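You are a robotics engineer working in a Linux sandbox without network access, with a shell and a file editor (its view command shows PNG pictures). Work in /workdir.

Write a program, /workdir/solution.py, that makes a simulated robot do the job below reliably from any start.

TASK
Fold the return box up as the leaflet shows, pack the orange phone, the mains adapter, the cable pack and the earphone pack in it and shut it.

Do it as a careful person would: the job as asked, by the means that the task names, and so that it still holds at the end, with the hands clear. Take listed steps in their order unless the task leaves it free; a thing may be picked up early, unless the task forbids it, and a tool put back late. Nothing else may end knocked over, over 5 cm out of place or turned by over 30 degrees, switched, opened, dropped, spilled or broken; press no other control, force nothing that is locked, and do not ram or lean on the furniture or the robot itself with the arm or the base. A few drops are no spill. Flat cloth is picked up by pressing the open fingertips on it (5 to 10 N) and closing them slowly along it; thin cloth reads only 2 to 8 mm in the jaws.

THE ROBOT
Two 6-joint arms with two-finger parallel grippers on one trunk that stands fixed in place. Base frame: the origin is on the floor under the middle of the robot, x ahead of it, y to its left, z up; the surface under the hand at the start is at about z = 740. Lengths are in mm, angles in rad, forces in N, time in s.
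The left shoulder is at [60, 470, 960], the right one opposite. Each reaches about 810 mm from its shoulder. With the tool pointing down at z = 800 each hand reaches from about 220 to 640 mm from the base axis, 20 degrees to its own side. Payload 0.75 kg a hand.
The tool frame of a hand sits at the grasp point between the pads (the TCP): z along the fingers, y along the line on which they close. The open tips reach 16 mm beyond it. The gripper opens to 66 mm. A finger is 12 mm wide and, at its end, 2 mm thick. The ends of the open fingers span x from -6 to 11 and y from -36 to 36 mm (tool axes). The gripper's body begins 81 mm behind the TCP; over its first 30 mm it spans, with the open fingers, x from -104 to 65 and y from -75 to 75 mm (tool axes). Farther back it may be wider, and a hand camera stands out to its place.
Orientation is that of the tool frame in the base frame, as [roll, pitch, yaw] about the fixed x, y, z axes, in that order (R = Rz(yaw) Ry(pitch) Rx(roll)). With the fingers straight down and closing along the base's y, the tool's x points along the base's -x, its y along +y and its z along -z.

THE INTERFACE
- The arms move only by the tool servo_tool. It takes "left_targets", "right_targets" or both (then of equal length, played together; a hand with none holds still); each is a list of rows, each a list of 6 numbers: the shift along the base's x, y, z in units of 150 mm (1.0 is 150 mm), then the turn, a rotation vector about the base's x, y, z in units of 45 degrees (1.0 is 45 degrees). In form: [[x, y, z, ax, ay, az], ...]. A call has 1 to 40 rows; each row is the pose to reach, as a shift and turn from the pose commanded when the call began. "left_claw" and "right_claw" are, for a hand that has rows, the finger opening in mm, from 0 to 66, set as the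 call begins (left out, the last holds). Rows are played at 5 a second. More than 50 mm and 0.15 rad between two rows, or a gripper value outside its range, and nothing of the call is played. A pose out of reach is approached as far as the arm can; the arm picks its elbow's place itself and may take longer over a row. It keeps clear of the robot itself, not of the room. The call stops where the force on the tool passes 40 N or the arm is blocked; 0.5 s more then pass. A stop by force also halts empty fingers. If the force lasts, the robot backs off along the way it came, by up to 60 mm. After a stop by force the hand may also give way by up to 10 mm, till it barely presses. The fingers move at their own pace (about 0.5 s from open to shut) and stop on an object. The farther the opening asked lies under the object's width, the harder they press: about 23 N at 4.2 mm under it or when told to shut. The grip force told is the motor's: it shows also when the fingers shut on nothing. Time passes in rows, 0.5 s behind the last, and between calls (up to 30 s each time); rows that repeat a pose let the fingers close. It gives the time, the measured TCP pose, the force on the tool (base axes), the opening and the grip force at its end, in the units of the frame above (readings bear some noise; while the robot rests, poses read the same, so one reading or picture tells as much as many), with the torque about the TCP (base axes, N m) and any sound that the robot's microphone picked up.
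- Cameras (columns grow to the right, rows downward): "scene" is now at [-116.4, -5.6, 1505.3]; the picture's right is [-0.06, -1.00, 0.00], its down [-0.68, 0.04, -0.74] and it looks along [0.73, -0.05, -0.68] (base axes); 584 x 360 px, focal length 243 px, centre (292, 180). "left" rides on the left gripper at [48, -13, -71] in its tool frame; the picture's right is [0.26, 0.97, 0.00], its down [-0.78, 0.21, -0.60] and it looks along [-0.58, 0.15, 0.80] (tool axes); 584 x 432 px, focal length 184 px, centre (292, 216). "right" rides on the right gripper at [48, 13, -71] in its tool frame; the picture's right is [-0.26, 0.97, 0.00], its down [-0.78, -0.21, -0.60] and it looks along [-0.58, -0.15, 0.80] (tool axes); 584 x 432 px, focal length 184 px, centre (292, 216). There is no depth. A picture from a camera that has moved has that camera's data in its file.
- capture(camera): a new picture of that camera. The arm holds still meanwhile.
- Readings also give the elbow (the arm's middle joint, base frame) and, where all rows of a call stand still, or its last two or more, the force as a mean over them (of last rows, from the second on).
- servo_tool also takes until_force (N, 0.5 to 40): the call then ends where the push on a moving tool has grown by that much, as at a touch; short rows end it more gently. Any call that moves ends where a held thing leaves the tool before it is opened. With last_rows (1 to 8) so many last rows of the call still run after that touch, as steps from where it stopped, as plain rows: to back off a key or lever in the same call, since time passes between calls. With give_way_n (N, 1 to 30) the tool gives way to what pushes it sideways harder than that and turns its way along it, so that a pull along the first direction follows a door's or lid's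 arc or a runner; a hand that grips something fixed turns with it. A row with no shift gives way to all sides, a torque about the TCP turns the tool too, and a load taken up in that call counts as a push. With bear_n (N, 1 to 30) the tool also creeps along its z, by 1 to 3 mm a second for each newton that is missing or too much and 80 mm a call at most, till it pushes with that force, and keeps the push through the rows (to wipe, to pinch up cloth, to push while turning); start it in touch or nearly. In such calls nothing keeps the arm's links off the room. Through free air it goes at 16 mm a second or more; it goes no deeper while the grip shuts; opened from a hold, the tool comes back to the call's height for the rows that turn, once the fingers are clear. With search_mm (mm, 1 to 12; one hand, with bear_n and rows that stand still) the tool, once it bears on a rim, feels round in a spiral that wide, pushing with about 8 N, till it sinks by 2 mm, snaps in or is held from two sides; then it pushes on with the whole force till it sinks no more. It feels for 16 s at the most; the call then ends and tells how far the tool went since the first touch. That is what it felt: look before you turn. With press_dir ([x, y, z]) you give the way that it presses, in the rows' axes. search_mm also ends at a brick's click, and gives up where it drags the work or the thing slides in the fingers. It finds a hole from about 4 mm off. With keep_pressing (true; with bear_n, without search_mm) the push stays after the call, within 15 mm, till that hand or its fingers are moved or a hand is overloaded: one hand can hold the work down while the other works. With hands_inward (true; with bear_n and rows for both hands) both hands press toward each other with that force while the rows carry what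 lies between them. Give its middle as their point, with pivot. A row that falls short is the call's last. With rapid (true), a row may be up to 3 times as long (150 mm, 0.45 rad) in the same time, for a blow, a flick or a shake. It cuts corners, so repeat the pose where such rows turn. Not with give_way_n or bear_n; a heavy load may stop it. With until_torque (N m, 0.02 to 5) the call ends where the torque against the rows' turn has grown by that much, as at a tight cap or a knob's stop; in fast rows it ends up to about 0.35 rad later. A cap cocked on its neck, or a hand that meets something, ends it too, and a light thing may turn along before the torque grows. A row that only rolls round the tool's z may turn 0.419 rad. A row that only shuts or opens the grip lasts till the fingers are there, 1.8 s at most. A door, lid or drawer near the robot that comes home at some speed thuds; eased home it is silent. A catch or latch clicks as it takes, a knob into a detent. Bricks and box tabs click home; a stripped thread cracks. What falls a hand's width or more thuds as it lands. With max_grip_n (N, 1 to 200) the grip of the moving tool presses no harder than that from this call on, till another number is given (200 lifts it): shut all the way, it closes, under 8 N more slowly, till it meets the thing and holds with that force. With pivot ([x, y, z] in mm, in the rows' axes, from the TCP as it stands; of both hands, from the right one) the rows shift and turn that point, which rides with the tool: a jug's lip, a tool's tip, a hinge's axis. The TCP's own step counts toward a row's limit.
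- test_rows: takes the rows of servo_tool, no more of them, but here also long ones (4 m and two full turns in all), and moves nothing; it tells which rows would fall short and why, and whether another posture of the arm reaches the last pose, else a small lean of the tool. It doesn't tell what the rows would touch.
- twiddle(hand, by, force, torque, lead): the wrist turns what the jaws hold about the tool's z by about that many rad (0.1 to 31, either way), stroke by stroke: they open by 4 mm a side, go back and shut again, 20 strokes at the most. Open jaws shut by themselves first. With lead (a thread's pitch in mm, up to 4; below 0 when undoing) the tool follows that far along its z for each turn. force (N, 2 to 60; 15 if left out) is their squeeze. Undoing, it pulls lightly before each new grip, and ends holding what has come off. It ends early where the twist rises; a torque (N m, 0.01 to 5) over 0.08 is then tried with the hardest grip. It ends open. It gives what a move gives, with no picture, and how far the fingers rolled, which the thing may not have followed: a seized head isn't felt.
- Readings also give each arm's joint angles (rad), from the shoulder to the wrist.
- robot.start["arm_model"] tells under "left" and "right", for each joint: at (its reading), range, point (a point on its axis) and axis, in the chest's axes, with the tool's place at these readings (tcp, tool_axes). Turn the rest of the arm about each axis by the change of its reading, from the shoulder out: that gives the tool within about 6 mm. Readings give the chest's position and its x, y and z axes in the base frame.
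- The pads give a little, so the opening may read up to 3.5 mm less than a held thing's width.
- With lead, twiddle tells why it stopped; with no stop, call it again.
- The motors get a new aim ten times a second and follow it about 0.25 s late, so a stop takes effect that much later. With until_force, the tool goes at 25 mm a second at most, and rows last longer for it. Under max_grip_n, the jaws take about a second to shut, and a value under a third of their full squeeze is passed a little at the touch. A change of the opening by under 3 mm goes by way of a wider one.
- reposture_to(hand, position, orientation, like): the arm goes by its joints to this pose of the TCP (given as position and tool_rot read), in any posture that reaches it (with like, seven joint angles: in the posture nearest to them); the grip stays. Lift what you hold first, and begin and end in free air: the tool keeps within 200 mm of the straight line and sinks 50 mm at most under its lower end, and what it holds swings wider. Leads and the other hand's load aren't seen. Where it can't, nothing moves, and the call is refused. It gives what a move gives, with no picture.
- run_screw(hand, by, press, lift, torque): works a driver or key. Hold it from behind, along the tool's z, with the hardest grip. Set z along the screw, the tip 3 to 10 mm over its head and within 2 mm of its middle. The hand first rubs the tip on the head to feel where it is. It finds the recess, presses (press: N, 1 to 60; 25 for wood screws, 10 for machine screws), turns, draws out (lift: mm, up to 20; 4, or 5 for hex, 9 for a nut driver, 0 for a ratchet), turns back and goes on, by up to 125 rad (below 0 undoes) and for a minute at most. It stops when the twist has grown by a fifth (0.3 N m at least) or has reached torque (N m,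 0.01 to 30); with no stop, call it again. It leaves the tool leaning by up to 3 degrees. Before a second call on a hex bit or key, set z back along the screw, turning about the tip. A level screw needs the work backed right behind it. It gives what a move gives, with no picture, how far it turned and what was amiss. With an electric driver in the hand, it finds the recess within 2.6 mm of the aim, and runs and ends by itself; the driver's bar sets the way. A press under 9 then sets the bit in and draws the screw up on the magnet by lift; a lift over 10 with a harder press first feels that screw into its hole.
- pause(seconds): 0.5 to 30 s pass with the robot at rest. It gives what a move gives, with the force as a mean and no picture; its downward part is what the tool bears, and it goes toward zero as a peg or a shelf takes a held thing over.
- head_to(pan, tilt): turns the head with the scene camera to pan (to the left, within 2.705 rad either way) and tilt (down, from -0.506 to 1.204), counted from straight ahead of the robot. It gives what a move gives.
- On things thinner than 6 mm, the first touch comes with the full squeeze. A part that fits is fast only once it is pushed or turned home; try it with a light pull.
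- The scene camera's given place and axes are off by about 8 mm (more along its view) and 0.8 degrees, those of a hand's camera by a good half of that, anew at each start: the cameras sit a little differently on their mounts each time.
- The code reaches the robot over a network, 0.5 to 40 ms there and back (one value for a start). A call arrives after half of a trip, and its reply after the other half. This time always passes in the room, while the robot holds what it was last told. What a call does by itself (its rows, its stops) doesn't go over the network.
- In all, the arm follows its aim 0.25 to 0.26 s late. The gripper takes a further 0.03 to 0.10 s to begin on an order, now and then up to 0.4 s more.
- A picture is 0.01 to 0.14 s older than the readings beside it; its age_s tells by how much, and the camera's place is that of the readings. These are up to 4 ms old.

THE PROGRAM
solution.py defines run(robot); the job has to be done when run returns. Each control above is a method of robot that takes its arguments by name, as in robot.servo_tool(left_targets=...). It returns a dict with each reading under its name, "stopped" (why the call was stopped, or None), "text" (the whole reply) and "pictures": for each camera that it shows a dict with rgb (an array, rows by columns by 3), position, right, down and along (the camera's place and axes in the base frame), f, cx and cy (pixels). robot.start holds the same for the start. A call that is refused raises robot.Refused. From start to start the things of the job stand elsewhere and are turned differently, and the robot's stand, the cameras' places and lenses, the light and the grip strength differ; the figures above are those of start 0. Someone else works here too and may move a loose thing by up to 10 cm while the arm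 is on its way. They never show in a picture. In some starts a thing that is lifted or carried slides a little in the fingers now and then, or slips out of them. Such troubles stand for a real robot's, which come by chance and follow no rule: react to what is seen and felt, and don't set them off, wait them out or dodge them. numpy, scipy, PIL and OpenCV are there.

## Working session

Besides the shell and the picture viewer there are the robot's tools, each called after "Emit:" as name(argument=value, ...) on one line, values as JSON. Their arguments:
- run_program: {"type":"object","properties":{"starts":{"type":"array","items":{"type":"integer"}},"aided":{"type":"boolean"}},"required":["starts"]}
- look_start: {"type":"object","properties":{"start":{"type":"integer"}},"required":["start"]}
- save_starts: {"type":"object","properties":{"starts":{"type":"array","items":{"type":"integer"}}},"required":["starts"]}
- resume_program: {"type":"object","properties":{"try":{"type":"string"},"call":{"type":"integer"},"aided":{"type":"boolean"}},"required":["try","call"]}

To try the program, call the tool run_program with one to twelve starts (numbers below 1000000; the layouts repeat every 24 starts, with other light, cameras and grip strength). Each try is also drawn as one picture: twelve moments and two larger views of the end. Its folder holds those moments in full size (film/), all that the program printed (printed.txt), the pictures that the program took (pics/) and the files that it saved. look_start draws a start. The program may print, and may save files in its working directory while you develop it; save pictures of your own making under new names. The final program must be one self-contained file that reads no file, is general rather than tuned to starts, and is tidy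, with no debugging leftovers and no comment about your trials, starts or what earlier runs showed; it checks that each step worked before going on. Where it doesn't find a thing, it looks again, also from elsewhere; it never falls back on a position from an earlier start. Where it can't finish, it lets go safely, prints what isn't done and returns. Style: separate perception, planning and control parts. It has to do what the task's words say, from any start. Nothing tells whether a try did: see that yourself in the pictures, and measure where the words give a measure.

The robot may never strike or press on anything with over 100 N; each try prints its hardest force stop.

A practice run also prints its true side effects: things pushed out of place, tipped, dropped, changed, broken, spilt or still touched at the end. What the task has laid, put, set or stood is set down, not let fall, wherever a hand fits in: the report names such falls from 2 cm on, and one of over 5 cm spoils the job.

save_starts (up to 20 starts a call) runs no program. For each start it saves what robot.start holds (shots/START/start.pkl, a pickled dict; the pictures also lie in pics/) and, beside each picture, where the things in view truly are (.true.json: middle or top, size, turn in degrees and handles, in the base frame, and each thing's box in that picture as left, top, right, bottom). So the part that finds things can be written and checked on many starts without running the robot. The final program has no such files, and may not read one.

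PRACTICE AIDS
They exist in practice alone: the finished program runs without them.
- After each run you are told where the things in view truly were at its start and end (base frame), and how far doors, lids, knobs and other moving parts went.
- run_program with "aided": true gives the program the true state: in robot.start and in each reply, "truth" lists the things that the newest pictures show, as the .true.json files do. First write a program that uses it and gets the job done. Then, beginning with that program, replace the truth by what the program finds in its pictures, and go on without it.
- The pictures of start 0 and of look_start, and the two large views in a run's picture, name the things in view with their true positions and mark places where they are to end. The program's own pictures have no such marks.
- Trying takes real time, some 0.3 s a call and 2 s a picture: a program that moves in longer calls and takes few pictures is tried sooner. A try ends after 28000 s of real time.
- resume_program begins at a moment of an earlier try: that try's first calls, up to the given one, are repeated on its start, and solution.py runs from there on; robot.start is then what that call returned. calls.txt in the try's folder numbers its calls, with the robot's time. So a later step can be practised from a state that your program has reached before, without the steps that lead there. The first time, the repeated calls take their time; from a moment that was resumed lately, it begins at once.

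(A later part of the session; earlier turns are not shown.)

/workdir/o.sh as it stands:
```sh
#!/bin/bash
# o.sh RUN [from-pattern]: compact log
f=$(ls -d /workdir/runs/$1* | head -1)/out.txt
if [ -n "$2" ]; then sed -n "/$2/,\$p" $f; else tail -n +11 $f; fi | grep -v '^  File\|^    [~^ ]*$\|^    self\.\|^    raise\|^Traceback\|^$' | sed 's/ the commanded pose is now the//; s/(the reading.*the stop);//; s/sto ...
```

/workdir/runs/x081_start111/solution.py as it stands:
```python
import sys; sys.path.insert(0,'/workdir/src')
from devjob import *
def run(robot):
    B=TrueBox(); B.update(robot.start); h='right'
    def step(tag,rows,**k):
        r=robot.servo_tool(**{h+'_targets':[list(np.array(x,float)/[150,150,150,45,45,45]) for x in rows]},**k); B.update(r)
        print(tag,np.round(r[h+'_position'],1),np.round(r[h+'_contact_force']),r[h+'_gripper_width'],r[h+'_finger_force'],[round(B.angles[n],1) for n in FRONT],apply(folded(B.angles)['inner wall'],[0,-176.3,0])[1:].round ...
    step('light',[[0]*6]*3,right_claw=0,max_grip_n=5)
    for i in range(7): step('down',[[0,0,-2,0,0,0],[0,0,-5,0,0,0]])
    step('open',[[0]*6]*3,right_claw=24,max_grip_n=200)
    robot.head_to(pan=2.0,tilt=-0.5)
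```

```bash
cd /workdir && ls && cat from.txt; cat solution.py; ./o.sh 099 | tail -40
```

```text
a.txt
b.txt
boxposes.pkl
build.py
cal.pkl
cal1.py
cal2.py
dev_solution.py
dry.py
ed.py
fallback_097.py
final.py
from.txt
ident.py
ident2.py
ident3.py
ident4.py
items.pkl
last.sh
lg.py
lt.py
o.sh
old_solution.py
pics
pv.py
ra.py
rp.py
runs
s.sh
shots
show.py
solution.py
src
src_090
src_097pre
src_old
src_old2
start0
t1.py
t10.py
t11.py
t12.py
t13.py
t14.py
t15.py
t2.py
t3.py
t4.py
t5.py
t6.py
t7.py
t8.py
t9.py
tcal.py
tcv.py
tf.py
tflex.py
tfs.py
tg.py
ti0.py
ti1.py
ti2.py
ti3.py
ti4.py
ti5.py
ti6.py
ti7.py
ti8.py
tq.py
tr.py
ts.py
tt.py
tt2.py
tv.py
v
098_start154 fold_ears
import sys; sys.path.insert(0,"/workdir/src")
import devrun
run=devrun.make("fold_front")
END ora[  51. -307.    6.] mai[ 158. -318.   10.] cab[-216.  351.    8.] ear[-46. 402.   8.]
```

```bash
cd /workdir && cat src/folder.py
```

```text
from hands import *


class Folder:
    """Folds the blank and shuts the box. The front hand is the one on the side of the front wall."""

    def __init__(self, hands):
        self.hands, self.arms, self.box = hands, hands.arms, hands.box
        self.front, self.back = HANDS[::int(self.box.mirror)]
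        self.tops = {}
        self.rolled = 0.0       # about how far the inner wall's crease has been bent

    def angles(self, names):
        return [self.box.angles[name] for name in names]

    def top_for(self, name, usual, want, most):
        """How far to bend a crease: the usual angle first, and then as much more as it fell short."""
        if name in self.tops and self.box.angles[name] > want / 2:
            usual = max(usual, min(self.tops[name] + (want - self.box.angles[name]) / CREASE_KEEPS, most))
        self.tops[name] = usual
        return usual

    def drag_blank(self, goal):
        """Both hands press on the flat blank and slide it."""
        hands = self.hands
        holds = {self.front: hold_stance(0, -108, (0, -25), 8), self.back: hold_stance(0, 160, (0, 20), 8)}
        hands.travel({h: s.but(25 * UP) for h, s in holds.items()})
        hands.look(self.front)
        hands.land(holds)
        hands.play({h: [s.but(push=s.push / 2), s] for h, s in holds.items()})
        places = slide_path(self.box.place, goal, 6.0)
        paths = {h: [hands.pose(h, s, place) for place in places] for h, s in holds.items()}
        push = {h: holds[h].push + 7 * unit(paths[h][-1][:3, 3] - self.arms[h].goal[:3, 3]) * [1, 1, 0] for h in holds}
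        self.box.moved_to(goal, 10.0)
        self.arms.follow(paths, push=push)
        for hand in HANDS:
            self.arms[hand].settle()

    def prise(self, hand, edge, top, grip):
        """One finger comes down beside an edge; as the fingers close, its pad takes hold and lifts the edge.

        A run of panels buckles under the squeeze. Lifted briskly, it does so at the crease nearer the base.
        """
        hands, arm, flat = self.hands, self.arms[hand], np.zeros(len(top))
        hands.land({hand: edge.stance(flat, gap=5.0)}, depth=14.0)
        hands.nudge(hand, [-edge.outward * min(k, 8) for k in range(2, 18, 2)], 0, max_grip_n=grip)
        shift = (hands.tip(hand) - edge.corner(flat)) * [1, 1, 0]
        rows, stride = [s.but(shift) for s in edge.prise(top, grip, arm.opening)], len(top)
        for name, angle in zip(edge.names, top):
            self.box.expect(name, 0.3 * angle, 20.0 if angle == max(top) else 5.0)
        hands.stance[hand] = rows[0]
        hands.work(hand, rows[:8])
        hands.work(hand, rows[:7:-stride][::-1], 4 * stride)
        hands.nudge(hand, np.zeros((8 + 2 * stride, 3)))
        hands.set_fingers(hand, WIDE, 2, max_grip_n=200)
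        hands.go({hand: edge.stance(np.array(top) * 0.6, gap=14.0).but(15 * UP)}, 10.0)

    def see_edge(self, hand, edge):
        """Look at an edge's panels, from ever farther off till their angles are clear."""
        beside = edge.stance(np.zeros(len(edge.names)), gap=14.0).but(20 * UP)
        for distance in (45.0, 90.0, 140.0):
            self.hands.travel({hand: beside.back(distance)}, 50.0)
            self.hands.look(hand)
            if self.box.knows(edge.names):
                return
        raise Trouble(f"the {edge.names[-1]} is not seen clearly")

    def lift_edge(self, hand, edge, top, height, grip):
        """Prise at an edge till it stands this high off the table."""
        for count in range(7):
            if count:
                self.prise(hand, edge, top, grip)
            self.see_edge(hand, edge)
            if edge.corner(self.angles(edge.names))[2] > height:
                return
        raise Trouble(f"the {edge.names[-1]} does not lift")

    def fold_edge(self, hand, edge, top, ramp=RAMP):
        """Lift a panel by its free edge, and bend it far enough over for the crease to take a set."""
        hands, (name,) = self.hands, edge.names
        self.lift_edge(hand, edge, [34.0], 6.0, 10.0)
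        rest = self.box.angles[name]
        rows = edge.sweep([[rest], [top]], ramp)
        hands.travel({hand: edge.stance([rest], 10.0, 8.0)}, 20.0 if rest < 25 else 60.0, 6.0)
        self.box.expect(name, rest_after(top - 10), 20.0)
        for ear in carried_by(name)[1:]:
            self.box.expect(ear, -14.0, 8.0)
        hands.play({hand: [rows[0].but(edge.outward * 3, push=-2 * UP)] + rows}, rest=3)
        self.arms.wait(4)
        back = int(0.5 * len(rows) * top / (top - rest)) + 2
        hands.play({hand: [s.but(push=(0, 0, 0), opening=rows[-1].opening) for s in rows[::-1][1:back]]}, touch=[hand])
        hands.rise([hand], 85.0)
        hands.look(hand)

    def fold_side(self, side):
        name = f"{side} side"
        if side == "near":
            self.hands.hold(self.back, hold_stance(-45, 32, (0, 42)))
            self.fold_edge(self.front, Edge([name], 8 * EY, (0, -25)), self.top_for(name, 151, 86, 170))
        else:
            self.hands.hold(self.front, hold_stance(40, 15, (0, -35)))
            self.fold_edge(self.back, Edge([name], 45 * EY, (0, 36)), self.top_for(name, 165, 88, 180))

    def swing_ear(self, hand, name, top):
        def swing():
            return ear_swing(name, self.box.angles[PANELS[name].parent] + 2, self.box.angles[name], top)

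        hands = self.hands
        hands.approach(hand, swing()[0], 55.0)
        rows = swing()
        hands.go({hand: rows[0]}, 12.0)
        self.box.expect(name, rest_after(top - 5), 20.0)
        self.box.expect(PANELS[name].parent, self.box.angles[PANELS[name].parent] - 3, 4.0)
        hands.work(hand, rows, 3)
        self.arms.wait(4)
        hands.play({hand: rows[-2:-11:-1]}, touch=[hand])
        hands.rise([hand], 85.0)
        hands.look(hand)

    def fold_front_ears(self, names):
        self.hands.hold(self.back, hold_stance(0, 105, (0, 25)), 16.0)
        for name in names:
            self.swing_ear(self.front, name, self.top_for(name, 146, 85, 165))
        for side in SIDES:
            self.square_side(side)

    def square_side(self, side):
        """Working the ears has pulled the side outward; leaning out, it would hold them too high."""
        hands, hand, rows = self.hands, self.front, side_push(side)
        hands.travel({hand: rows[0]})
        hands.work(hand, rows[1:] + rows[-1:] * 4, 9)
        hands.play({hand: rows[::-1]})
        self.box.expect(f"{side} side", 85.0, 4.0)
        hands.rise([hand], 85.0)
        hands.look(hand)

    def fold_back_ears(self, names):
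        """They must stand square, or the back wall jams on their tips."""
        if self.box.angles["front wall"] > 60:
            self.grip_wall()
        else:
            self.hands.hold(self.front, hold_stance(0, -108, (0, -25)), 16.0)
        for name in names:
            self.swing_ear(self.back, name, self.top_for(name, 164, 93, 172))
        if not self.hands.holder:
            self.let_wall_go()

    def raise_front(self):
        hands, hand, edge = self.hands, self.front, Edge(FRONT, 0 * EY, (8, 0))
        self.lift_edge(hand, edge, [0.0, 34.0, 20.0], 3.0, 7.5)
        rows = plough(edge, 110.0, 78.0, 108.0)
        hands.travel({hand: rows[0].but(22 * UP)}, 25.0)
        hands.land({hand: rows[0]})
        for name, angle, spread in zip(FRONT, [50.0] + self.angles(FRONT[1:]), (20.0, 5.0, 4.0)):
            self.box.expect(name, angle, spread)
        hands.work(hand, rows)
        self.arms.wait(3)
        hands.play({hand: [s.but(push=(0, 0, 0)) for s in rows[:-12:-1]]}, touch=[hand])
        hands.go({hand: hands.stance[hand].but(-25 * EY + 20 * UP)})

    def roll_front(self):
        hands, hand, rest = self.hands, self.front, self.angles(FRONT)
        rows = roll_over(rest) if sum(rest[1:]) < 75 else roll_again(rest[0])
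        hands.travel({hand: rows[0].but(-9 * EY + 5 * UP)}, 110.0)
        self.rolled = max(self.rolled, rest[2], 5.0)
        self.doubt_front()
        hands.guide(hand, rows, 9.0, 5.0)

    def draw_tabs(self):
        """The inner finger reaches down behind the inner wall and draws it in against the ears."""
        hands, hand = self.hands, self.front
        hands.guide(hand, reach_behind(hands.stance[hand].tip[2]))
        if hands.tip(hand)[2] > 30:
            raise Trouble("the inner wall does not go down")
        self.rolled = 75.0
        self.doubt_front()
        hands.work(hand, pinch_wall(), 1)

    def drag_tabs(self, grip):
        """The pinching fingers slide down the wall with this squeeze, and drag the tabs into their slots."""
        hands, hand, arm = self.hands, self.front, self.arms[self.front]
        hands.set_fingers(hand, 0.0, max_grip_n=11)
        light = max(arm.opening + (PADS_SHARE * arm.grip - grip) / GRIP_RATE, 0.0)
        hands.set_fingers(hand, light, 5, max_grip_n=200)
        x, y, top = hands.tip(hand)
        pinch, push = Stance((x, y, 0), (0, 3), EX, -EY, light), min(2.8 * grip, 21.0)
        rows = [pinch.but(max(top - 2 * k, 4) * UP, push=-push * min(k / 8.4, 1.0) * UP) for k in range(1, 12)]
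        hands.play({hand: rows})
        arm.settle()
        self.arms.follow({hand: []}, push={hand: -4 * UP}, rest=2)
        return pinch

    def seat_tabs(self):
        """Drag ever more firmly till the tabs click; shut fingers then press on the wall's ridge."""
        hands, hand, arm = self.hands, self.front, self.arms[self.front]
        pinch = self.drag_tabs(5.0)
        for grip in (8.0, 10.0, 10.0):
            if not self.clicks():
                hands.set_fingers(hand, arm.opening + 5)
                hands.work(hand, [pinch.but((0, -2, z), opening=hands.stance[hand].opening) for z in (8, 14, 20, 20)])
                pinch = self.drag_tabs(grip)
        if arm.opening > 14:
            raise Trouble("the inner wall does not come in")
        x, y, _ = pinch.tip
        hands.set_fingers(hand, 24.0)
        hands.play({hand: [Stance((x, y + 4, z), (0, 0), EX, opening=24.0) for z in (8, 18, 32, 48, 65)]})
        self.press_ridge(0, y + 7)
        for along, inward in ((0, 4), (54, 7), (-54, 7)):
            if self.clicks() == 1 or not (self.clicks() or along):
                self.press_ridge(along, y + inward)

    def press_ridge(self, x, y):
        presses = [(52, force) for force in (4, 8, 12, 16, 20, 24, 24, 12)]
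        presses = [(62, 0), (59, 0), (56, 0), *presses, (55, 0), (65, 0)]
        self.hands.go({self.front: Stance((x, y, 65), (0, 0), EX)}, rest=2)
        self.hands.play({self.front: [Stance((x, y, z), (0, 0), EX, push=-force * UP) for z, force in presses]})

    def clicks(self):
        return self.arms.heard.count("click")

    def see_front(self):
        """After a failed try the front may stand in many ways; they are best told apart from its end."""
        self.hands.travel({self.front: Stance((105, -105, 115), (14, -4), EX, opening=WIDE)}, 115.0)
        self.doubt_front()
        self.hands.look(self.front)

    def doubt_front(self):
        for name, angle, spread in zip(FRONT, (55, 50, self.rolled), (20, 15, 11)):
            self.box.expect(name, angle, spread)

    def fold_front(self):
        hands, hand = self.hands, self.front
        hands.hold(self.back, hold_stance(0, 42, (0, 44)).but(opening=30.0), 21.0)
        if self.box.angles["front wall"] < 80:
            for side in SIDES:
                if self.box.angles[f"{side} side"] < 81:
                    self.square_side(side)
        if self.rolled:
            self.see_front()
        if self.box.angles["front wall"] < 35:
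            self.raise_front()
            hands.travel({hand: Stance((0, -150, 110), (8, -10), EX, opening=WIDE)})
            hands.look(hand)
        if self.box.angles["front wall"] < 35 or not self.box.knows(FRONT[:1]):
            raise Trouble("the front wall is not seen to rise")
        if self.box.angles["front wall"] < 80:
            self.roll_front()
        else:
            hands.travel({hand: reach_behind(50.0)[0].but(10 * UP)}, 110.0)
        self.draw_tabs()
        self.seat_tabs()
        if self.clicks():
            for name, angle in LOCKED.items():
                self.box.expect(name, angle, 8.0 if name == "front wall" else 2.0)

    def grip_wall(self):
        hands, hand = self.hands, self.front
        hands.approach(hand, wall_grip(), 50.0)
        hands.go({hand: wall_grip()}, 10.0)
        hands.play({hand: [wall_grip(0.0)]}, rest=3, touch=[hand])
        if not 3 < self.arms[hand].opening < 14:
            raise Trouble("the front wall is not in the grip")

    def let_wall_go(self):
        self.hands.set_fingers(self.front, wall_grip().opening)

    def slide_box(self, goal):
        self.grip_wall()
        path = [self.hands.pose(self.front, wall_grip(0.0), place) for place in slide_path(self.box.place, goal, 10.0)]
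        self.box.moved_to(goal, 9.0)
        self.arms.follow({self.front: path}, touch=[self.front])
        self.let_wall_go()

    def crease_wing(self, side):
        name = f"{side} wing"
        if side == "near":
            self.hands.hold(self.back, hold_stance(-60, 220, (0, 42)))
            self.fold_edge(self.front, Edge([name], 0 * EY, (0, -30)), self.top_for(name, 175, 96, 182))
        else:
            self.hands.hold(self.front, hold_stance(0, 172, (0, -43)))
            self.fold_edge(self.back, Edge([name], 28 * EY, (0, 40)), self.top_for(name, 167, 96, 182))

    def crease_flap(self):
        """The flap stays short of square: pressing on the front wall, it will keep the lid shut."""
        self.hands.hold(self.front, hold_stance(0, 172, (0, -43)))
        self.fold_edge(self.back, Edge(["flap"], 0 * EY, (10, 0), 24.0), self.top_for("flap", 122, 68, 135), 30.0)

    def lift_by_flap(self):
        hands, hand = self.hands, self.back
        back, flap = self.angles(["back wall", "flap"])
        hands.approach(hand, on_flap(back, flap, 30.0), 45.0)
        back, flap = self.angles(["back wall", "flap"])
        hands.go({hand: on_flap(back, flap, 30.0)}, 10.0)
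        keys = [(back, flap, 0), (back + 4, flap - 2, 5), (50, flap - 9, 5)]
        rows = [on_flap(b, f, 0.0, pull) for b, f, pull in blend(keys, 7.0)]
        hands.play({hand: rows[:1] * 3}, touch=[hand])
        self.box.expect("back wall", 14.0, 9.0)
        self.box.expect("lid", 1.0, 3.0)
        hands.work(hand, rows, 3)
        self.arms.wait(3)
        hands.play({hand: rows[-2:4:-1] + [on_flap(20, flap, 36.0)] * 3}, touch=[hand])
        hands.go({hand: on_flap(20, flap, 36.0).but((0, -20, 45))})
        hands.look(hand)

    def raise_back(self):
        hands, hand = self.hands, self.back
        self.grip_wall()
        if self.box.angles["back wall"] < 9:
            self.lift_by_flap()
        if self.box.angles["back wall"] < 7:
            raise Trouble("the lid does not lift")
        rows = push_lid([(6, 0), (20, 20), (92, 20)])
        hands.travel({hand: rows[0].but(60 * EY)}, 150.0 + 2 * max(0.0, self.box.angles["back wall"] - 20))
        self.box.expect("back wall", 44.0, 14.0)
        self.box.expect("lid", 7.0, 5.0)
        hands.work(hand, rows, 2)
        self.arms.wait(4)
        hands.play({hand: rows[:4:-1]}, touch=[hand])
        hands.go({hand: rows[5].but(60 * EY)})
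        self.let_wall_go()

    def bring_lid(self):
        """The back hand pushes the lid over, while the front one keeps the box from sliding."""
        hands, front, back = self.hands, self.front, self.back
        hands.approach(front, backstop(-1).but(-15 * EY), 60.0, 120.0)
        wall, lid = self.angles(["back wall", "lid"])
        rows = tip_lid(wall, lid)
        hands.go({front: backstop(-1).but(-8 * EY)}, 12.0)
        hands.go({front: backstop(-1)}, 5.0)
        hands.travel({back: rows[0].but(60 * EY)}, 240.0)
        hands.work(back, rows, 3)
        self.box.expect("back wall", 89.0, 2.0)
        self.box.expect("lid", 62.0, 8.0)

    def tuck_flap(self):
        """The front hand takes over the lid, bends the flap in and lowers it behind the front wall."""
        hands, front, back = self.hands, self.front, self.back
        hands.go({front: backstop(-1).but((0, -60, 10))})
        hands.travel({front: astride_corner(62, self.box.angles["flap"], 5.0).but((0, -35, 25))}, 135.0)
        hands.look(front)
        lid, flap = self.angles(["lid", "flap"])
        over = astride_corner(lid - 1, flap, 5.0)
        hands.rise([front], over.tip[2] + 22)
        hands.go({front: over.but(22 * UP)}, 15.0)
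        hands.go({front: over}, 8.0, touch=[front])
        hands.go({back: hands.stance[back].but((0, 70, 10))})
        hands.travel({back: backstop(1).but(12 * EY)}, 70.0)
        hands.go({back: backstop(1).but(-1 * EY)}, 5.0, touch=[back])
        self.box.expect("lid", lid - 3, 4.0)
        self.box.expect("flap", flap + 2, 4.0)
        hands.look(front, 4.0)
        for lid, bend in ((64, flap + 5), (64, 90), (64, 104), (64, 117), (68, 117), (72, 117), (76, 116), (79, 114)):
            hands.play({front: [astride_corner(lid, bend, push=3.0)]}, touch=[front])
        hands.play({front: lower_lid()}, touch=[front])
        self.arms.wait(6)

    def press_lid(self):
        hands, hand = self.hands, self.front
        press = Stance((0, -45, 51), (0, -25), EY, opening=WIDE, lowest=True)
        hands.travel({self.back: backstop(1).but(4 * EY)}, 120.0)
        hands.travel({hand: press.but(60 * UP)}, 120.0)
        hands.go({hand: press}, 6.0, touch=[hand])
        hands.play({hand: [press.but(push=-8 * UP)]}, rest=2)
        self.arms.wait(4)

    def lid_slope(self):
        return sum(self.angles(["back wall", "lid"]))

    def shut(self):
        """A lid that stays nearly down has its flap in, and only needs pressing."""
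        try:
            if self.lid_slope() < 160:
                self.bring_lid()
                self.tuck_flap()
            else:
                self.press_lid()
            self.hands.go({self.back: backstop(1).but(25 * EY)})
            self.hands.rise(HANDS, 150.0)
        finally:
            self.box.expect("back wall", 75.0, 14.0)
            self.box.expect("lid", 70.0, 22.0)
            self.box.expect("flap", 80.0, 5.5)

    def inspect_lid(self):
        self.hands.approach(self.front, backstop(-1).but(-25 * EY), 60.0, 120.0)
```

```bash
cd /workdir && cat src/job.py; cat o.sh; ls runs | tail -20; cat runs/099*/printed.txt | tail -30
```

```text
from eyes import *
from folder import *
from packer import *


class Unfinished(Exception):
    """The job cannot go on."""


class Job:
    """The steps in the leaflet's order. Each is checked in the pictures and tried again if it did not take."""

    def __init__(self, robot):
        self.arms = Arms(robot)
        self.eyes = Eyes(robot, self.arms)
        self.hands = Hands(self.arms, self.eyes)
        self.packer = Packer(self.hands)
        self.box, self.folder, self.layout = self.eyes.box, None, None
        self.packed = []

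    def review(self):
        """With the hands out of the way, look the box over."""
        self.hands.park()
        if not self.eyes.find_box(5.0):
            raise Unfinished("the box is not in sight")

    def step(self, task, done, work, tries=4, needed=True):
        """Work till done(n) holds; it may ask for less after n tries."""
        for count in range(tries + 1):
            if done(count):
                return
            if count < tries:
                try:
                    work()
                    self.review()
                except Trouble as trouble:
                    print(f"Trouble while trying to {task}: {trouble}")
                    self.box.mistrust()
                    self.hands.withdraw()
                    self.review()
        if needed:
            raise Unfinished(f"could not {task}")

    def lies_at(self, place, count):
        miss = difference(place, self.box.place)
        return np.linalg.norm(miss[:2]) < 7 + 3 * count and np.degrees(abs(miss[5])) < 3 + 1.5 * count

    def short(self, names, angle):
        return [name for name in names if self.box.angles[name] < angle or not self.box.knows([name])]

    def stands(self, names, angle, slack=3.0):
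        return lambda count: not self.short(names, angle - slack * count)

    def find_loose_items(self):
        self.eyes.read_table()
        missing = self.eyes.find_items([name for name in ITEMS if name not in self.packed])
        if missing:
            print("Not in sight:", ", ".join(missing))

    def get_ready(self):
        """Find the blank, and let each hand's camera learn its arm's errors from it."""
        self.hands.park()
        if not self.eyes.find_blank():
            raise Unfinished("the blank is not in sight")
        for hand in HANDS:
            for pose in survey_poses(hand, apply(self.box.place, [0, 61, 0])):
                self.arms.go({hand: pose}, rest=2)
                self.eyes.look(hand, 0.0)
            self.arms.go({hand: PARKING[hand]})
        self.review()
        self.find_loose_items()
        self.folder = Folder(self.hands)
        self.layout = Layout(self.eyes.table, self.box, self.eyes.items)

    def make_room(self):
        def in_the_way():
            area, items = self.layout.work_area(), self.eyes.items
            return [name for name, pose in items.items() if (footprint(item_corners(name, pose)) & area).any()]

        def is_clear(count):
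            if count:
                self.find_loose_items()
            return not in_the_way()

        self.step("make room for the blank", is_clear,
                  lambda: self.packer.set_aside(in_the_way()[0], self.layout.work_area()), 7, needed=False)

    def place_blank(self):
        self.step("lay the blank straight", lambda count: self.lies_at(self.layout.home, count),
                  lambda: self.folder.drag_blank(self.layout.home), needed=False)

    def keep_blank(self, slack=4):
        if not self.lies_at(self.layout.home, slack):
            self.place_blank()

    def place_box(self, place):
        self.step("slide the box", lambda count: self.lies_at(place, count),
                  lambda: self.folder.slide_box(place), 3, needed=False)

    def fold_sides(self):
        def work():
            self.keep_blank(2)
            self.folder.fold_side(side)

        for side in SIDES:
            self.step(f"fold up the {side} side", self.stands([f"{side} side"], 83), work, 5)

    def fold_ears(self):
        front, back = ([f"{side} {end} ear" for side in SIDES] for end in ("front", "back"))
        self.keep_blank()
        self.step("fold in the back ears", self.stands(back, 84),
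                  lambda: self.folder.fold_back_ears(self.short(back, 84)))
        self.step("fold in the front ears", self.stands(front, 72),
                  lambda: self.folder.fold_front_ears(self.short(front, 72)))

    def fold_front(self):
        self.keep_blank()
        self.step("lock the front wall", lambda count: self.folder.clicks() and not self.short(["front wall"], 80),
                  self.folder.fold_front, 4)
        for name, angle in LOCKED.items():
            self.box.expect(name, angle, FIRM / 2)

    def crease_lid(self):
        self.place_box(self.layout.lid)
        for side in SIDES:
            self.step(f"crease the {side} wing", self.stands([f"{side} wing"], 91, 1.5),
                      lambda: self.folder.crease_wing(side), 5)
        self.step("crease the flap", self.stands(["flap"], 58), self.folder.crease_flap, 5)

    def raise_back(self):
        ears = [f"{side} back ear" for side in SIDES]
        self.place_box(self.layout.closing)
        self.step("square the back ears", self.stands(ears, 89, 2.0),
                  lambda: self.folder.fold_back_ears(self.short(ears, 89)), 2, needed=False)
        self.step("raise the back wall", self.stands(["back wall"], 34, 2.0), self.folder.raise_back)

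    def pack_item(self, name):
        def is_in(count):
            self.find_loose_items()
            return name in self.eyes.items and lies_inside(name, self.eyes.items[name], self.box.place, count / 2)

        def work():
            if name not in self.eyes.items:
                raise Trouble(f"the {name} is not in sight")
            pose = self.eyes.items[name]
            hand = nearer_hand(pose)
            if packing_grip(name, pose, hand, self.arms[hand].chain):
                self.packer.pack(name, hand)
            else:
                self.packer.set_aside(name, box_footprint([self.box.place], self.box.angles, 50.0))

        self.step(f"pack the {name}", is_in, work, 8)
        self.packed.append(name)

    def pack(self):
        self.place_box(self.layout.packing)
        for name in SLOTS:
            self.pack_item(name)
        self.eyes.items.clear()
        self.place_box(self.layout.closing)

    def shut(self):
        def is_shut(_):
            return self.box.knows(["back wall", "lid"]) and self.folder.lid_slope() > 175

        def work():
            self.folder.shut()
            self.review()
            self.folder.inspect_lid()

        self.step("shut the box", is_shut, work)

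    STAGES = ("get_ready", "make_room", "place_blank", "fold_sides", "fold_ears", "fold_front", "crease_lid",
              "raise_back", "pack", "shut")


def run(robot):
    job, stages = Job(robot), list(Job.STAGES)
    try:
        while stages:
            getattr(job, stages[0])()
            stages.pop(0)
    except Exception as reason:
        job.hands.withdraw()
        print(f"Stopped: {reason}. Not done: {', '.join(stages).replace('_', ' ')}.")
    else:
        print("The box is folded, packed and shut.")
#!/bin/bash
# o.sh RUN [from-pattern]: compact log
f=$(ls -d /workdir/runs/$1* | head -1)/out.txt
if [ -n "$2" ]; then sed -n "/$2/,\$p" $f; else tail -n +11 $f; fi | grep -v '^  File\|^    [~^ ]*$\|^    self\.\|^    raise\|^Traceback\|^$' | sed 's/ the commanded pose is now the//; s/(the reading.*the stop);//; s/stopped in row/row/; s/Trouble while trying to //' | cut -c1-170
093_start155
094_start155
095_start153
096_start155
097_start300
097_start301
098_start151
098_start152
098_start153
098_start154
098_start155
098_start161
098_start302
098_start303
098_start304
098_start305
098_start306
098_start307
099_start154
x081_start111
```

```bash
cd /workdir && cat src/plan.py
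```

```text
from blank import *

SHOULDERS = {"left": np.array([60.0, 470.0, 960.0]), "right": np.array([60.0, -470.0, 960.0])}
TIP_Z, TIP_X, TIP_HALF_WIDTH = 16.0, 4.0, 5.0
PAD_SPLAY = 4.5
WIDE = 66.0
RAMP = 7.0
GRIP_RATE = 5.5         # N of squeeze for each mm that the opening asked lies under the width
PADS_SHARE = 0.62       # the part of that distance by which the pads give


class Stance:
    """A fingertip's place, the hand's lean and its push, all in the blank's frame.

    lean gives the degrees by which the hand leans toward x and toward y; the fingers close at right
    angles to across. With finger, tip is the pad's end of the finger that lies in that direction.
    The camera lies on the shoulder's side, or toward across if the stance is fixed.
    """

    def __init__(self, tip, lean, across, finger=None, opening=0.0, push=(0, 0, 0), lowest=False, fixed=False):
        self.tip, self.lean, self.across = np.array(tip, float), np.array(lean, float), np.array(across, float)
        self.finger, self.opening, self.push, self.lowest = finger, opening, np.array(push, float), lowest
        self.fixed = fixed

    def but(self, shift=(0, 0, 0), **changes):
        other = Stance(**{**vars(self), **changes})
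        other.tip = other.tip + shift
        return other

    def back(self, distance):
        """The same stance, drawn back along the fingers."""
        return self.but(distance * unit(np.r_[np.tan(np.radians(self.lean)), 1.0]))

    def pose(self, place, hand):
        """The tool's pose in the base frame, with the blank's frame at place, and the tip in tool axes."""
        axes, tip = place[:3, :3], apply(place, self.tip)
        z = -unit(axes @ np.r_[np.tan(np.radians(self.lean)), 1.0])
        y = unit(np.cross(z, axes @ self.across))
        if not self.fixed and (axes @ self.across)[:2] @ (SHOULDERS[hand] - tip)[:2] < 0:
            y = -y
        x = np.cross(y, z)
        point = np.array([TIP_X, 0.0, TIP_Z])
        if self.lowest:
            point[0] -= TIP_HALF_WIDTH * np.sign(x[2])
        if self.finger is not None:
            point[1] = self.opening / 2 * np.sign(y @ axes @ self.finger)
        tool = np.c_[x, y, z]
        return frame(tool, tip - tool @ point), point


def lean_of(outward, ramp, along):
    """Lean of a hand that tips outward by ramp and, about its closing line, by the vector along."""
    return outward[:2] * ramp + np.degrees(np.arctan(np.tan(np.radians(along)) / np.cos(np.radians(ramp))))


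def hold_stance(x, y, lean, press=0.0):
    """Both open fingertips on a flat panel."""
    return Stance((x, y, HALF_CARD), lean, EY, opening=WIDE, push=-press * UP, lowest=True)


def blend(keys, step):
    """Crease angles that lead through the given sets of angles in steps of about so many degrees."""
    keys = [np.array(k, float) for k in keys]
    rows = [keys[0]]
    for first, last in zip(keys, keys[1:]):
        count = int(np.abs(last - first).sum() / step) + 1
        rows += [first + (last - first) * (k + 1) / count for k in range(count)]
    return rows


class Edge:
    """The free edge at the end of a run of panels whose parent lies flat, worked with the outer finger's pad."""

    def __init__(self, names, shift, along, opening=WIDE):
        self.names, self.along, self.opening = list(names), np.array(along, float), opening
        self.panel = PANELS[self.names[-1]]
        self.outward = self.panel.outward
        self.end = self.panel.hinge + shift + self.panel.length * self.outward - HALF_CARD * UP

    def radial(self, angle):
        return np.cos(np.radians(angle)) * self.outward + np.sin(np.radians(angle)) * UP

    def corner(self, angles):
        """The edge's outer corner."""
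        return apply(folded(dict(zip(self.names, angles)))[self.names[-1]], self.end)

    def stance(self, angles, margin=0.0, gap=0.0, push=(0, 0, 0), ramp=RAMP, opening=WIDE):
        """The pad lies gap outside the edge, with its tip margin past it."""
        tip = self.corner(angles) + gap * self.outward - margin * self.radial(max(sum(angles), 90 - ramp - PAD_SPLAY))
        tip[2] = max(tip[2], -HALF_CARD)
        return Stance(tip, lean_of(self.outward, ramp, self.along), self.panel.axis, self.outward, opening, push, True)

    def prise(self, top, squeeze, opening):
        """Raise the flat edge by the pad's hold on it."""
        way = blend([np.zeros(len(top)), top], 2.0)[1:]
        return [self.stance(angles, 0, 0, -self.outward * squeeze, RAMP, opening) for angles in way]

    def bending_force(self, angles, rest, margin):
        """The push at the edge that bends the crease which gives way first."""
        lengths = np.cumsum([PANELS[n].length for n in self.names][::-1])[::-1] - margin
        forces = [crease_torque(n, a, r) / length for n, a, r, length in zip(self.names, angles, rest, lengths)]
        return forces[0] if angles[0] < 85 else forces[-1]

    def sweep(self, keys, ramp=RAMP):
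        """Push an edge that stands off the table on through the given sets of angles."""
        margin, stances = min(10.0, self.corner(keys[0])[2] + HALF_CARD), []
        for angles in blend(keys, 6.0):
            slope = sum(angles)
            force = self.bending_force(angles, keys[0], margin * (slope > 85)) + np.interp(slope, [125, 150], [0, 3])
            push = self.radial(slope + 90) * force - self.radial(slope) * np.interp(slope, [35, 70], [4.0, 0.0])
            lean = np.interp(slope, [30, 90], [RAMP, ramp])
            stances.append(self.stance(angles, margin, 0, push, lean, self.opening if slope > 45 else WIDE))
        return stances


def plough(edge, start, radius, top, ramp=35.0, force=4.0):
    """The outer fingertip slides in under a raised edge and lifts it on an arc about the first crease."""
    hinge = PANELS[edge.names[0]].hinge - HALF_CARD * UP + (edge.end @ edge.panel.axis) * edge.panel.axis
    lean = lean_of(edge.outward, ramp, edge.along)
    way = [(r, 0.0, -2 * edge.outward) for r in np.arange(start, radius, -4.0)]
    way += [(radius, a, edge.radial(a + 90) * force) for a in np.r_[np.arange(0, top - 2, 6.0), top]]
    return [Stance(hinge + r * edge.radial(a), lean, edge.panel.axis, edge.outward, WIDE, push, True)
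            for r, a, push in way]


def ear_swing(name, side_angle, rest, top, height=22.0, radius=46.0):
    """Shut fingers swing an ear in about its upright crease."""
    panel = PANELS[name]
    sign, end = np.sign(panel.hinge[:2])
    spot = np.array([sign * (99 + height), panel.hinge[1], 0.0]) + panel.outward * radius
    rows, lean = [], 35.0 if end > 0 else 20.0
    for angle in np.r_[np.arange(min(rest, 75) - 16, top - 3, 9.0), top]:
        place = folded({panel.parent: side_angle, name: angle})[name]
        rows.append(Stance(apply(place, spot) - place[:3, 2] * np.interp(angle, [0, 90], [14, 7]), (0, end * lean), EY))
    return rows


def side_push(side):
    """Shut fingers push a side wall upright from outside."""
    sign = SIDES[side]
    return [Stance((sign * x, -35, 38), (0, -25), EY) for x in (128, 120, 112, 106, 102, 100)]


def on_inner_wall(keys):
    """The inner fingertip bears on the inner wall, so far from its crease; the outer one backs the front wall."""
    stances = []
    for *angles, radius in blend(keys, 8.0):
        place, slope = folded(dict(zip(FRONT, angles)))["inner wall"], sum(angles) - 180
        tip = apply(place, [0, -130 - radius, -HALF_CARD]) - np.interp(slope, [-45, 0], [2, 0]) * EY
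        lean = np.interp(slope, [0, 60], [26, 2]) if radius > 31 else 26.0
        opening = 52.0 if radius < 31 or slope < 0 else 4 * np.ceil((tip[1] + 77) / np.cos(np.radians(lean)) / 4)
        force = 75 / (radius + 7) if angles[0] > 86 else 2.5 * (len(stances) > 0)
        stances.append(Stance(tip, (0, -lean), EX, EY, opening, force * place[:3, 2]))
    return stances


def roll_over(rest):
    """Roll the inner wall over the ears.

    Bearing far from the creases spares the front wall; but if the wall top's crease is not the more bent of the two,
    it only gives when the finger bears close by.
    """
    wall, top = rest[0], min(0.4 * (rest[1] + rest[2]), 15.0)
    inner = rest[1] + rest[2] - top
    close = np.interp(rest[1] - rest[2], [-30, -5, 6], [3, 13, 26])
    return on_inner_wall([(wall, top, inner, close), (88, top + 6, inner, close), (89, 48, inner + 2, close),
                          (89, 54, inner + 4, 32), (89, 92, min(inner + 8, 50), 32), (89, 95, 55, 32)])


def roll_again(wall):
    """With the inner wall over the ears already, the outer fingertip raises the front wall and the inner comes down."""
    places = [folded({"front wall": angle})["front wall"] for (angle,) in blend([[wall - 6], [89]], 5.0)]
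    rows = [Stance(apply(place, [0, -109, -HALF_CARD]), (0, -42), EX, -EY, 62.0, 2.0 * place[:3, 2])
            for place in places]
    rows += [rows[-1].but(lean=(0, -lean), opening=opening) for lean, opening in ((34, 56.0), (26, 50.0), (20, 44.0))]
    return rows + on_inner_wall([(89, 55, 60, 32), (89, 75, 55, 37), (89, 95, 55, 40)])


def reach_behind(top):
    """The inner fingertip slides down the inner wall to the base, just beyond the wall's lower edge."""
    return [Stance((0, y, z), (0, 3), EX, EY, 32.0) for y, z in ((-48, 17), (-47, 12), (-46, 7), (-46, 3)) if z < top]


def pinch_wall():
    """The outer finger stays on the front wall while the inner one draws the tabs over the base."""
    keys = ((26, 3), (22, 3), (18, 6), (14, 10), (10, 15), (10, 20))
    return [Stance((0, -76, z), (0, 3), EX, -EY, opening) for opening, z in keys]


def wall_grip(opening=34.0):
    """The fingers astride the finished front wall, which serves as a handle."""
    return Stance((0, -70.5, 24), (5, 0), EX, opening=opening, fixed=True)


def lid_point(back, lid, x, along, depth=-HALF_CARD):
    """A point so far along the lid from its hinge, and so deep under its middle plane."""
    return apply(folded({"back wall": back, "lid": lid})["lid"], [x, 123 + along, depth])


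def on_flap(back, flap, opening, pull=0.0):
    """The fingers astride the flap; a pull keeps the lid in line with the back wall."""
    place = folded({"back wall": back, "flap": flap})["flap"]
    tip = apply(place, [0, 276, 0]) + pull * rot([np.radians(back), 0, 0])[:, 1]
    return Stance(tip, (8, 90 - back - flap), EX, opening=opening)


def push_lid(keys, along=122.0):
    """Shut fingers push the lid's back through the given angles of the back wall and the lid."""
    return [Stance(lid_point(b, l, 0, along, -5.0), (0, 44), EY) for b, l in blend(keys, 7.0)]


def tip_lid(wall, lid):
    """Raise the back wall and tip the lid over. Pushed high up, a bent lid would land its wings on the ears."""
    if lid > 30:
        keys = ((wall - 6, lid, 8), (92, lid, 8), (91, lid + 6, 30), (90, 62, 55), (89, 67, 55))
    else:
        keys = ((wall - 6, lid, 110), (92, 24, 110), (92, 30, 90), (91, 38, 90), (91, 45, 70), (90, 52, 55),
                (89, 67, 55))
    scale = np.array([1, 1, 0.4])
    return [push_lid([(b, l)], along)[0] for b, l, along in blend(keys * scale, 8.0) / scale]


def backstop(end):
    """Both fingertips stand against the front wall (-1) or the back wall (1) from outside."""
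    return Stance((0, end * 81, 28), (0, end * 38), EY, opening=WIDE)


def spanning(inner, outer, push=0.0):
    """The fingertips at two points of the box's middle plane, the outer one toward the front."""
    span = inner - outer
    lean = -np.degrees(np.arctan2(span[2], span[1]))
    return Stance(outer, (0, lean), EX, -EY, np.linalg.norm(span), (0, push, -push))


def astride_corner(lid, flap, gap=0.0, push=0.0):
    """One fingertip lies on the lid and one on the flap, on either side of their crease."""
    flap_place = folded({"back wall": 89, "lid": lid, "flap": flap})["flap"]
    return spanning(lid_point(89, lid, 0, 114, -HALF_CARD - gap), apply(flap_place, [0, 284, -HALF_CARD - gap]), push)


def lower_lid():
    """The inner fingertip keeps the lid down and lowers it, while the outer one leaves the flap over the front wall."""
    keys = ((80, -31, -17), (80, -39, -11), (81, -48, -4), (82, -57, 0), (85, -57, 0), (88, -57, 0), (91, -57, 0))
    tips = [(lid_point(89, lid, 0, 112), (0, y, z)) for lid, y, z in keys]
    return [spanning(inner, inner + span).but(push=-2 * UP) for inner, span in tips]
```

```bash
cd /workdir && ls runs/099_start154; tail -30 runs/099_start154/out.txt 2>/dev/null; tail -30 runs/099_start154/calls.txt; cat devrun.py 2>/dev/null || cat src/devrun.py
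```

```text
calls.txt
film
film.png
fold_front.snap
log.pkl
out.txt
pics
printed.txt
solution.py
- lock the front wall @291
  305l 28/1.00 e-0,-5,-0.8 NS85:85 NFE85:84 NBE89:89 FS84:89 FFE87:87 FBE90:89 see_edge
  321l 28/1.00 e0,-5,-0.9 FW12:11 WT17:22~3 IW6:4~3 see_edge
  343l 96/0.98 e0,-7,-1.1 FW50:48 fold_front
  !379 STOP stopped in row 1 (left hand): the held thing left the tool; the commanded pose is now the  fold_front>draw_tabs
  !380 STOP stopped in row 1 (left hand): the held thing left the tool; the commanded pose is now the  fold_front>draw_tabs
  !404 heard click, click seat_tabs>drag_tabs
  414s 332/0.92 e-1,-6,-1.1 FW90?:91 WT81:86 IW98?:99 NS89?:86 NFE90:89 FS89?:95 FFE90?:89 
== fold_front call 414 clock 603 [425 6 175.2] FW90? WT81 IW98? NS89? NFE90 NBE89 FS89? FFE90? FBE90?
END [425 6 175.2] FW90? WT81 IW98? NS89? NFE90 NBE89 FS89? FFE90? FBE90?
END ora[  51. -307.    6.] mai[ 158. -318.   10.] cab[-216.  351.    8.] ear[-46. 402.   8.]
386 555.7 s servo_tool
387 556.8 s servo_tool
388 558.2 s servo_tool
389 559.5 s servo_tool
390 561.1 s servo_tool
391 562.6 s servo_tool
392 565.6 s servo_tool
393 566.8 s servo_tool
394 568.1 s servo_tool
395 569.5 s servo_tool
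396 571.0 s servo_tool
397 572.6 s servo_tool
398 575.6 s servo_tool
399 576.7 s servo_tool
400 578.1 s servo_tool
401 579.4 s servo_tool
402 581.0 s servo_tool
403 582.5 s servo_tool
404 585.5 s servo_tool
405 586.7 s servo_tool
406 588.0 s servo_tool
407 589.8 s servo_tool
408 591.0 s servo_tool
409 594.4 s servo_tool
410 595.5 s servo_tool
411 597.3 s servo_tool
412 599.0 s servo_tool
413 602.8 s servo_tool
414 602.9 s capture
415 606.0 s head_to
from devjob import *
from see import FIRM
import job as J, eyes as E, things, copy, traceback
np.set_printoptions(precision=1,suppress=True,linewidth=250)
class Log:
    def __init__(s,robot): s.r=robot; s.start=robot.start; s.Refused=robot.Refused; s.n=0; s.B=TrueBox(); s.B.update(robot.start); s.calls=[]; s.looks=[]; s.clock=0; s.last=robot.start
    def __getattr__(s,name):
        f=getattr(s.r,name)
        def call(**kw):
            r=f(**kw); s.n+=1; s.B.update(r); s.clock=r.get('clock',s.clock); s.last=r
            s.calls.append((s.n,name,where(),{k:v for k,v in r.items() if k not in('pictures','text','truth')},dict(s.B.angles),s.B.place))
            if r.get('stopped'): say(f'  !{s.n} STOP',r['stopped'][:90],where())
            if r.get('heard'): say(f'  !{s.n} heard',r['heard'],where())
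            if 'out of reach' in r.get('text',''): say(f'  !{s.n} OOR',[x for x in r['text'].split('\n') if 'out of reach' in x][0][-110:],where())
            return r
        return call
def where(): return '>'.join([f.name for f in traceback.extract_stack() if f.filename.endswith(('folder.py','packer.py'))][-2:])
L=None
def diff(box):
    B=L.B
    if B.place is None: return ''
    d=box.place[:2,3]-B.place[:2,3]; a=np.degrees(np.cross(B.place[:3,1],box.place[:3,1])[2]); out=[f'e{d[0]:.0f},{d[1]:.0f},{a:.1f}']
    for n,v in box.angles.items():
        t=B.angles[n]; sp=box.spread(n)
        if abs(v-t-ERR.get(n,0))>4 or sp>box.KNOWN and not UNK.get(n) or abs(t-SHOWN.get(n,0))>2.5 or UNK.get(n) and sp<box.KNOWN: out.append(f"{abbr(n)}{t:.0f}{'' if n in B.seen else '?'}:{v:.0f}"+(f'~{sp:.0f}' if sp>3 else '')); SHOWN[n]=t; ERR[n]=v-t; UNK[n]=sp>box.KNOWN
    return ' '.join(out)
SHOWN,ERR,UNK={},{},{}
_take,_follow,_search,_step,_held=E.Eyes.take,E.Eyes.follow_box,E.Eyes.search,J.Job.step,E.Eyes.see_held
def take(s,camera):
    b=s.box; snap=dict(mounts=b.mounts,edge=b.outline.table_edge,state=b.state.copy(),doubt=b.doubt.copy(),mirror=b.mirror,greys=dict(b.greys),fits=dict(b.finger_fits),items=dict(s.items),arms={h:(a.q,a.offsets,a.opening,a.free) for h,a in s.arms.arm.items()})
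    v=_take(s,camera); p=dict(L.last['pictures'][camera]); p['rgb']=cv2.imencode('.png',p['rgb'])[1]
    L.looks.append(dict(n=L.n,camera=camera,snap=snap,pic=p,true=copy.deepcopy(L.B),where=where())); return v
def follow(s,view,shift):
    s.box.note=None; r=_follow(s,view,shift); L.looks[-1].update(shift=shift,after=s.box.state.copy()); f=s.box.fit
    say(f"  {L.n}{view.camera[0]} {f.count}/{f.share:.2f}{ {True:'',False:' FAIL',None:' none'}[r]}",diff(s.box),where().split('>')[-1]); return r
def ierr(name,P):
    t=L.B.items.get(name)
    if not t or P is None: return str(P is not None)
    yaw=np.radians(t['yaw']+90*(t['size'][1]>t['size'][0])); a=(np.degrees(heading(P[:3,0])-yaw)+90)%180-90; d=P[:2,3]-t['centre'][:2]
    return f"{t['centre']} t{t['tilt']} e{d[0]:.0f},{d[1]:.0f},{a:.0f}".replace('.0','')
def search(s,view,name,within=True):
    r=_search(s,view,name,within); t=L.B.items.get(name)
    if view.camera!='scene' or not r or (t and np.linalg.norm(s.items[name][:2,3]-t['centre'][:2])>18): say('    item',name[:5],view.camera[0],ierr(name,s.items[name]) if r else 'NOT FOUND',getattr(view,'note',''))
    return r
def held(s,hand,name,pose):
    r=_held(s,hand,name,pose); say('    held',name[:5],'guess',ierr(name,pose),f'z{pose[2,3]+ITEMS[name][2]/2:.0f} slid',r); return r
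def step(s,task,done,work,*a,**k):
    def w(): say(f'- {task} @{L.n}'); work()
    return _step(s,task,done,w,*a,**k)
E.Eyes.take,E.Eyes.follow_box,E.Eyes.search,J.Job.step,E.Eyes.see_held=take,follow,search,step,held
import hands as H; J.print=H.print=lambda *a: say('  !!',*a)
def attach(job,r): job.arms.robot=job.eyes.robot=r
def make(last=None,extra=None):
    def run(robot):
        global L
        L=Log(robot); stages=list(J.Job.STAGES); first=0; SHOWN.clear(); ERR.clear(); UNK.clear()
        if os.path.exists('/workdir/from.txt'):
            r,name,*loose=open('/workdir/from.txt').read().split()
            job,L.n,L.B=pickle.load(open(glob.glob('/workdir/runs/'+r+'*')[0]+f'/{name}.snap','rb')); attach(job,L); job.box.__dict__.setdefault('last_known',job.box.angles); job.eyes.__dict__.setdefault('last_seen',{}); job.eyes.__dict__.setdefault('ruled_out',{}); job.folder.rolled=float(loose[1]) if loose[1:] else 0.0; job.box.greys={k:(g if isinstance(g,tuple) else (g,0.)) for k,g in job.box.greys.items()}; first=stages.index(name)+1
            if first>stages.index('fold_front'): [job.box.expect(k,a,FIRM/2) for k,a in LOCKED.items()]
            if loose:
                L.n=int(loose[0]); c=[c for c in pickle.load(open(glob.glob('/workdir/runs/'+r+'*')[0]+'/log.pkl','rb'))[1] if c[0]<=L.n][-1]; L.B.angles=dict(c[4]); L.B.place=c[5]; L.B.update(robot.start); job.hands.holder=None; J.Job.keep_blank=lambda *a: None
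                for a in job.arms.arm.values(): a.read(robot.start); a.lose_track()
                for k,a in L.B.angles.items(): job.box.expect(k,a,3.0)
                job.box.moved_to(L.B.place,10.)
                if name=='fold_ears': job.folder.doubt_front()
                job.review()
        else: job=J.Job(L)
        try:
            for name in stages[first:stages.index(last)+1 if last else None]:
                getattr(job,name)()
                if name=='get_ready': say('edge',round(job.layout.edge),'home',job.layout.home[0,3],'lid',job.layout.lid[0,3])
                say('==',name,'call',L.n,f'clock {L.clock:.0f}',L.B if L.B.place is not None else '')
                attach(job,None); pickle.dump((job,L.n,L.B),open(f'{name}.snap','wb')); attach(job,L)
            if extra: extra(job,L)
        except Exception: say(traceback.format_exc(-3))
        finally:
            if L.B.place is not None: say('END',L.B); say('END',*[f"{n[:3]}{apply(inverse(L.B.place),t['centre']).round()}" for n,t in L.B.items.items() if n in ITEMS])
            st={k:v for k,v in robot.start.items()}; pickle.dump((st,L.calls,L.looks),open('log.pkl','wb'))
            if 'truth' in robot.start and 'dry' not in os.getcwd(): robot.head_to(pan=2.0,tilt=-0.5)
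    return run
```

```bash
cd /workdir && rm -f from.txt && cp -r src src_100 && python build.py && cp final.py solution.py && wc -l solution.py && awk 'length>120' solution.py | wc -l && python -c "import solution" && grep -n "open(\|/workdir\|truth\|# dev" solution.py | head
```

```text
2539 lines; 0 over 120
2538 solution.py
0
```

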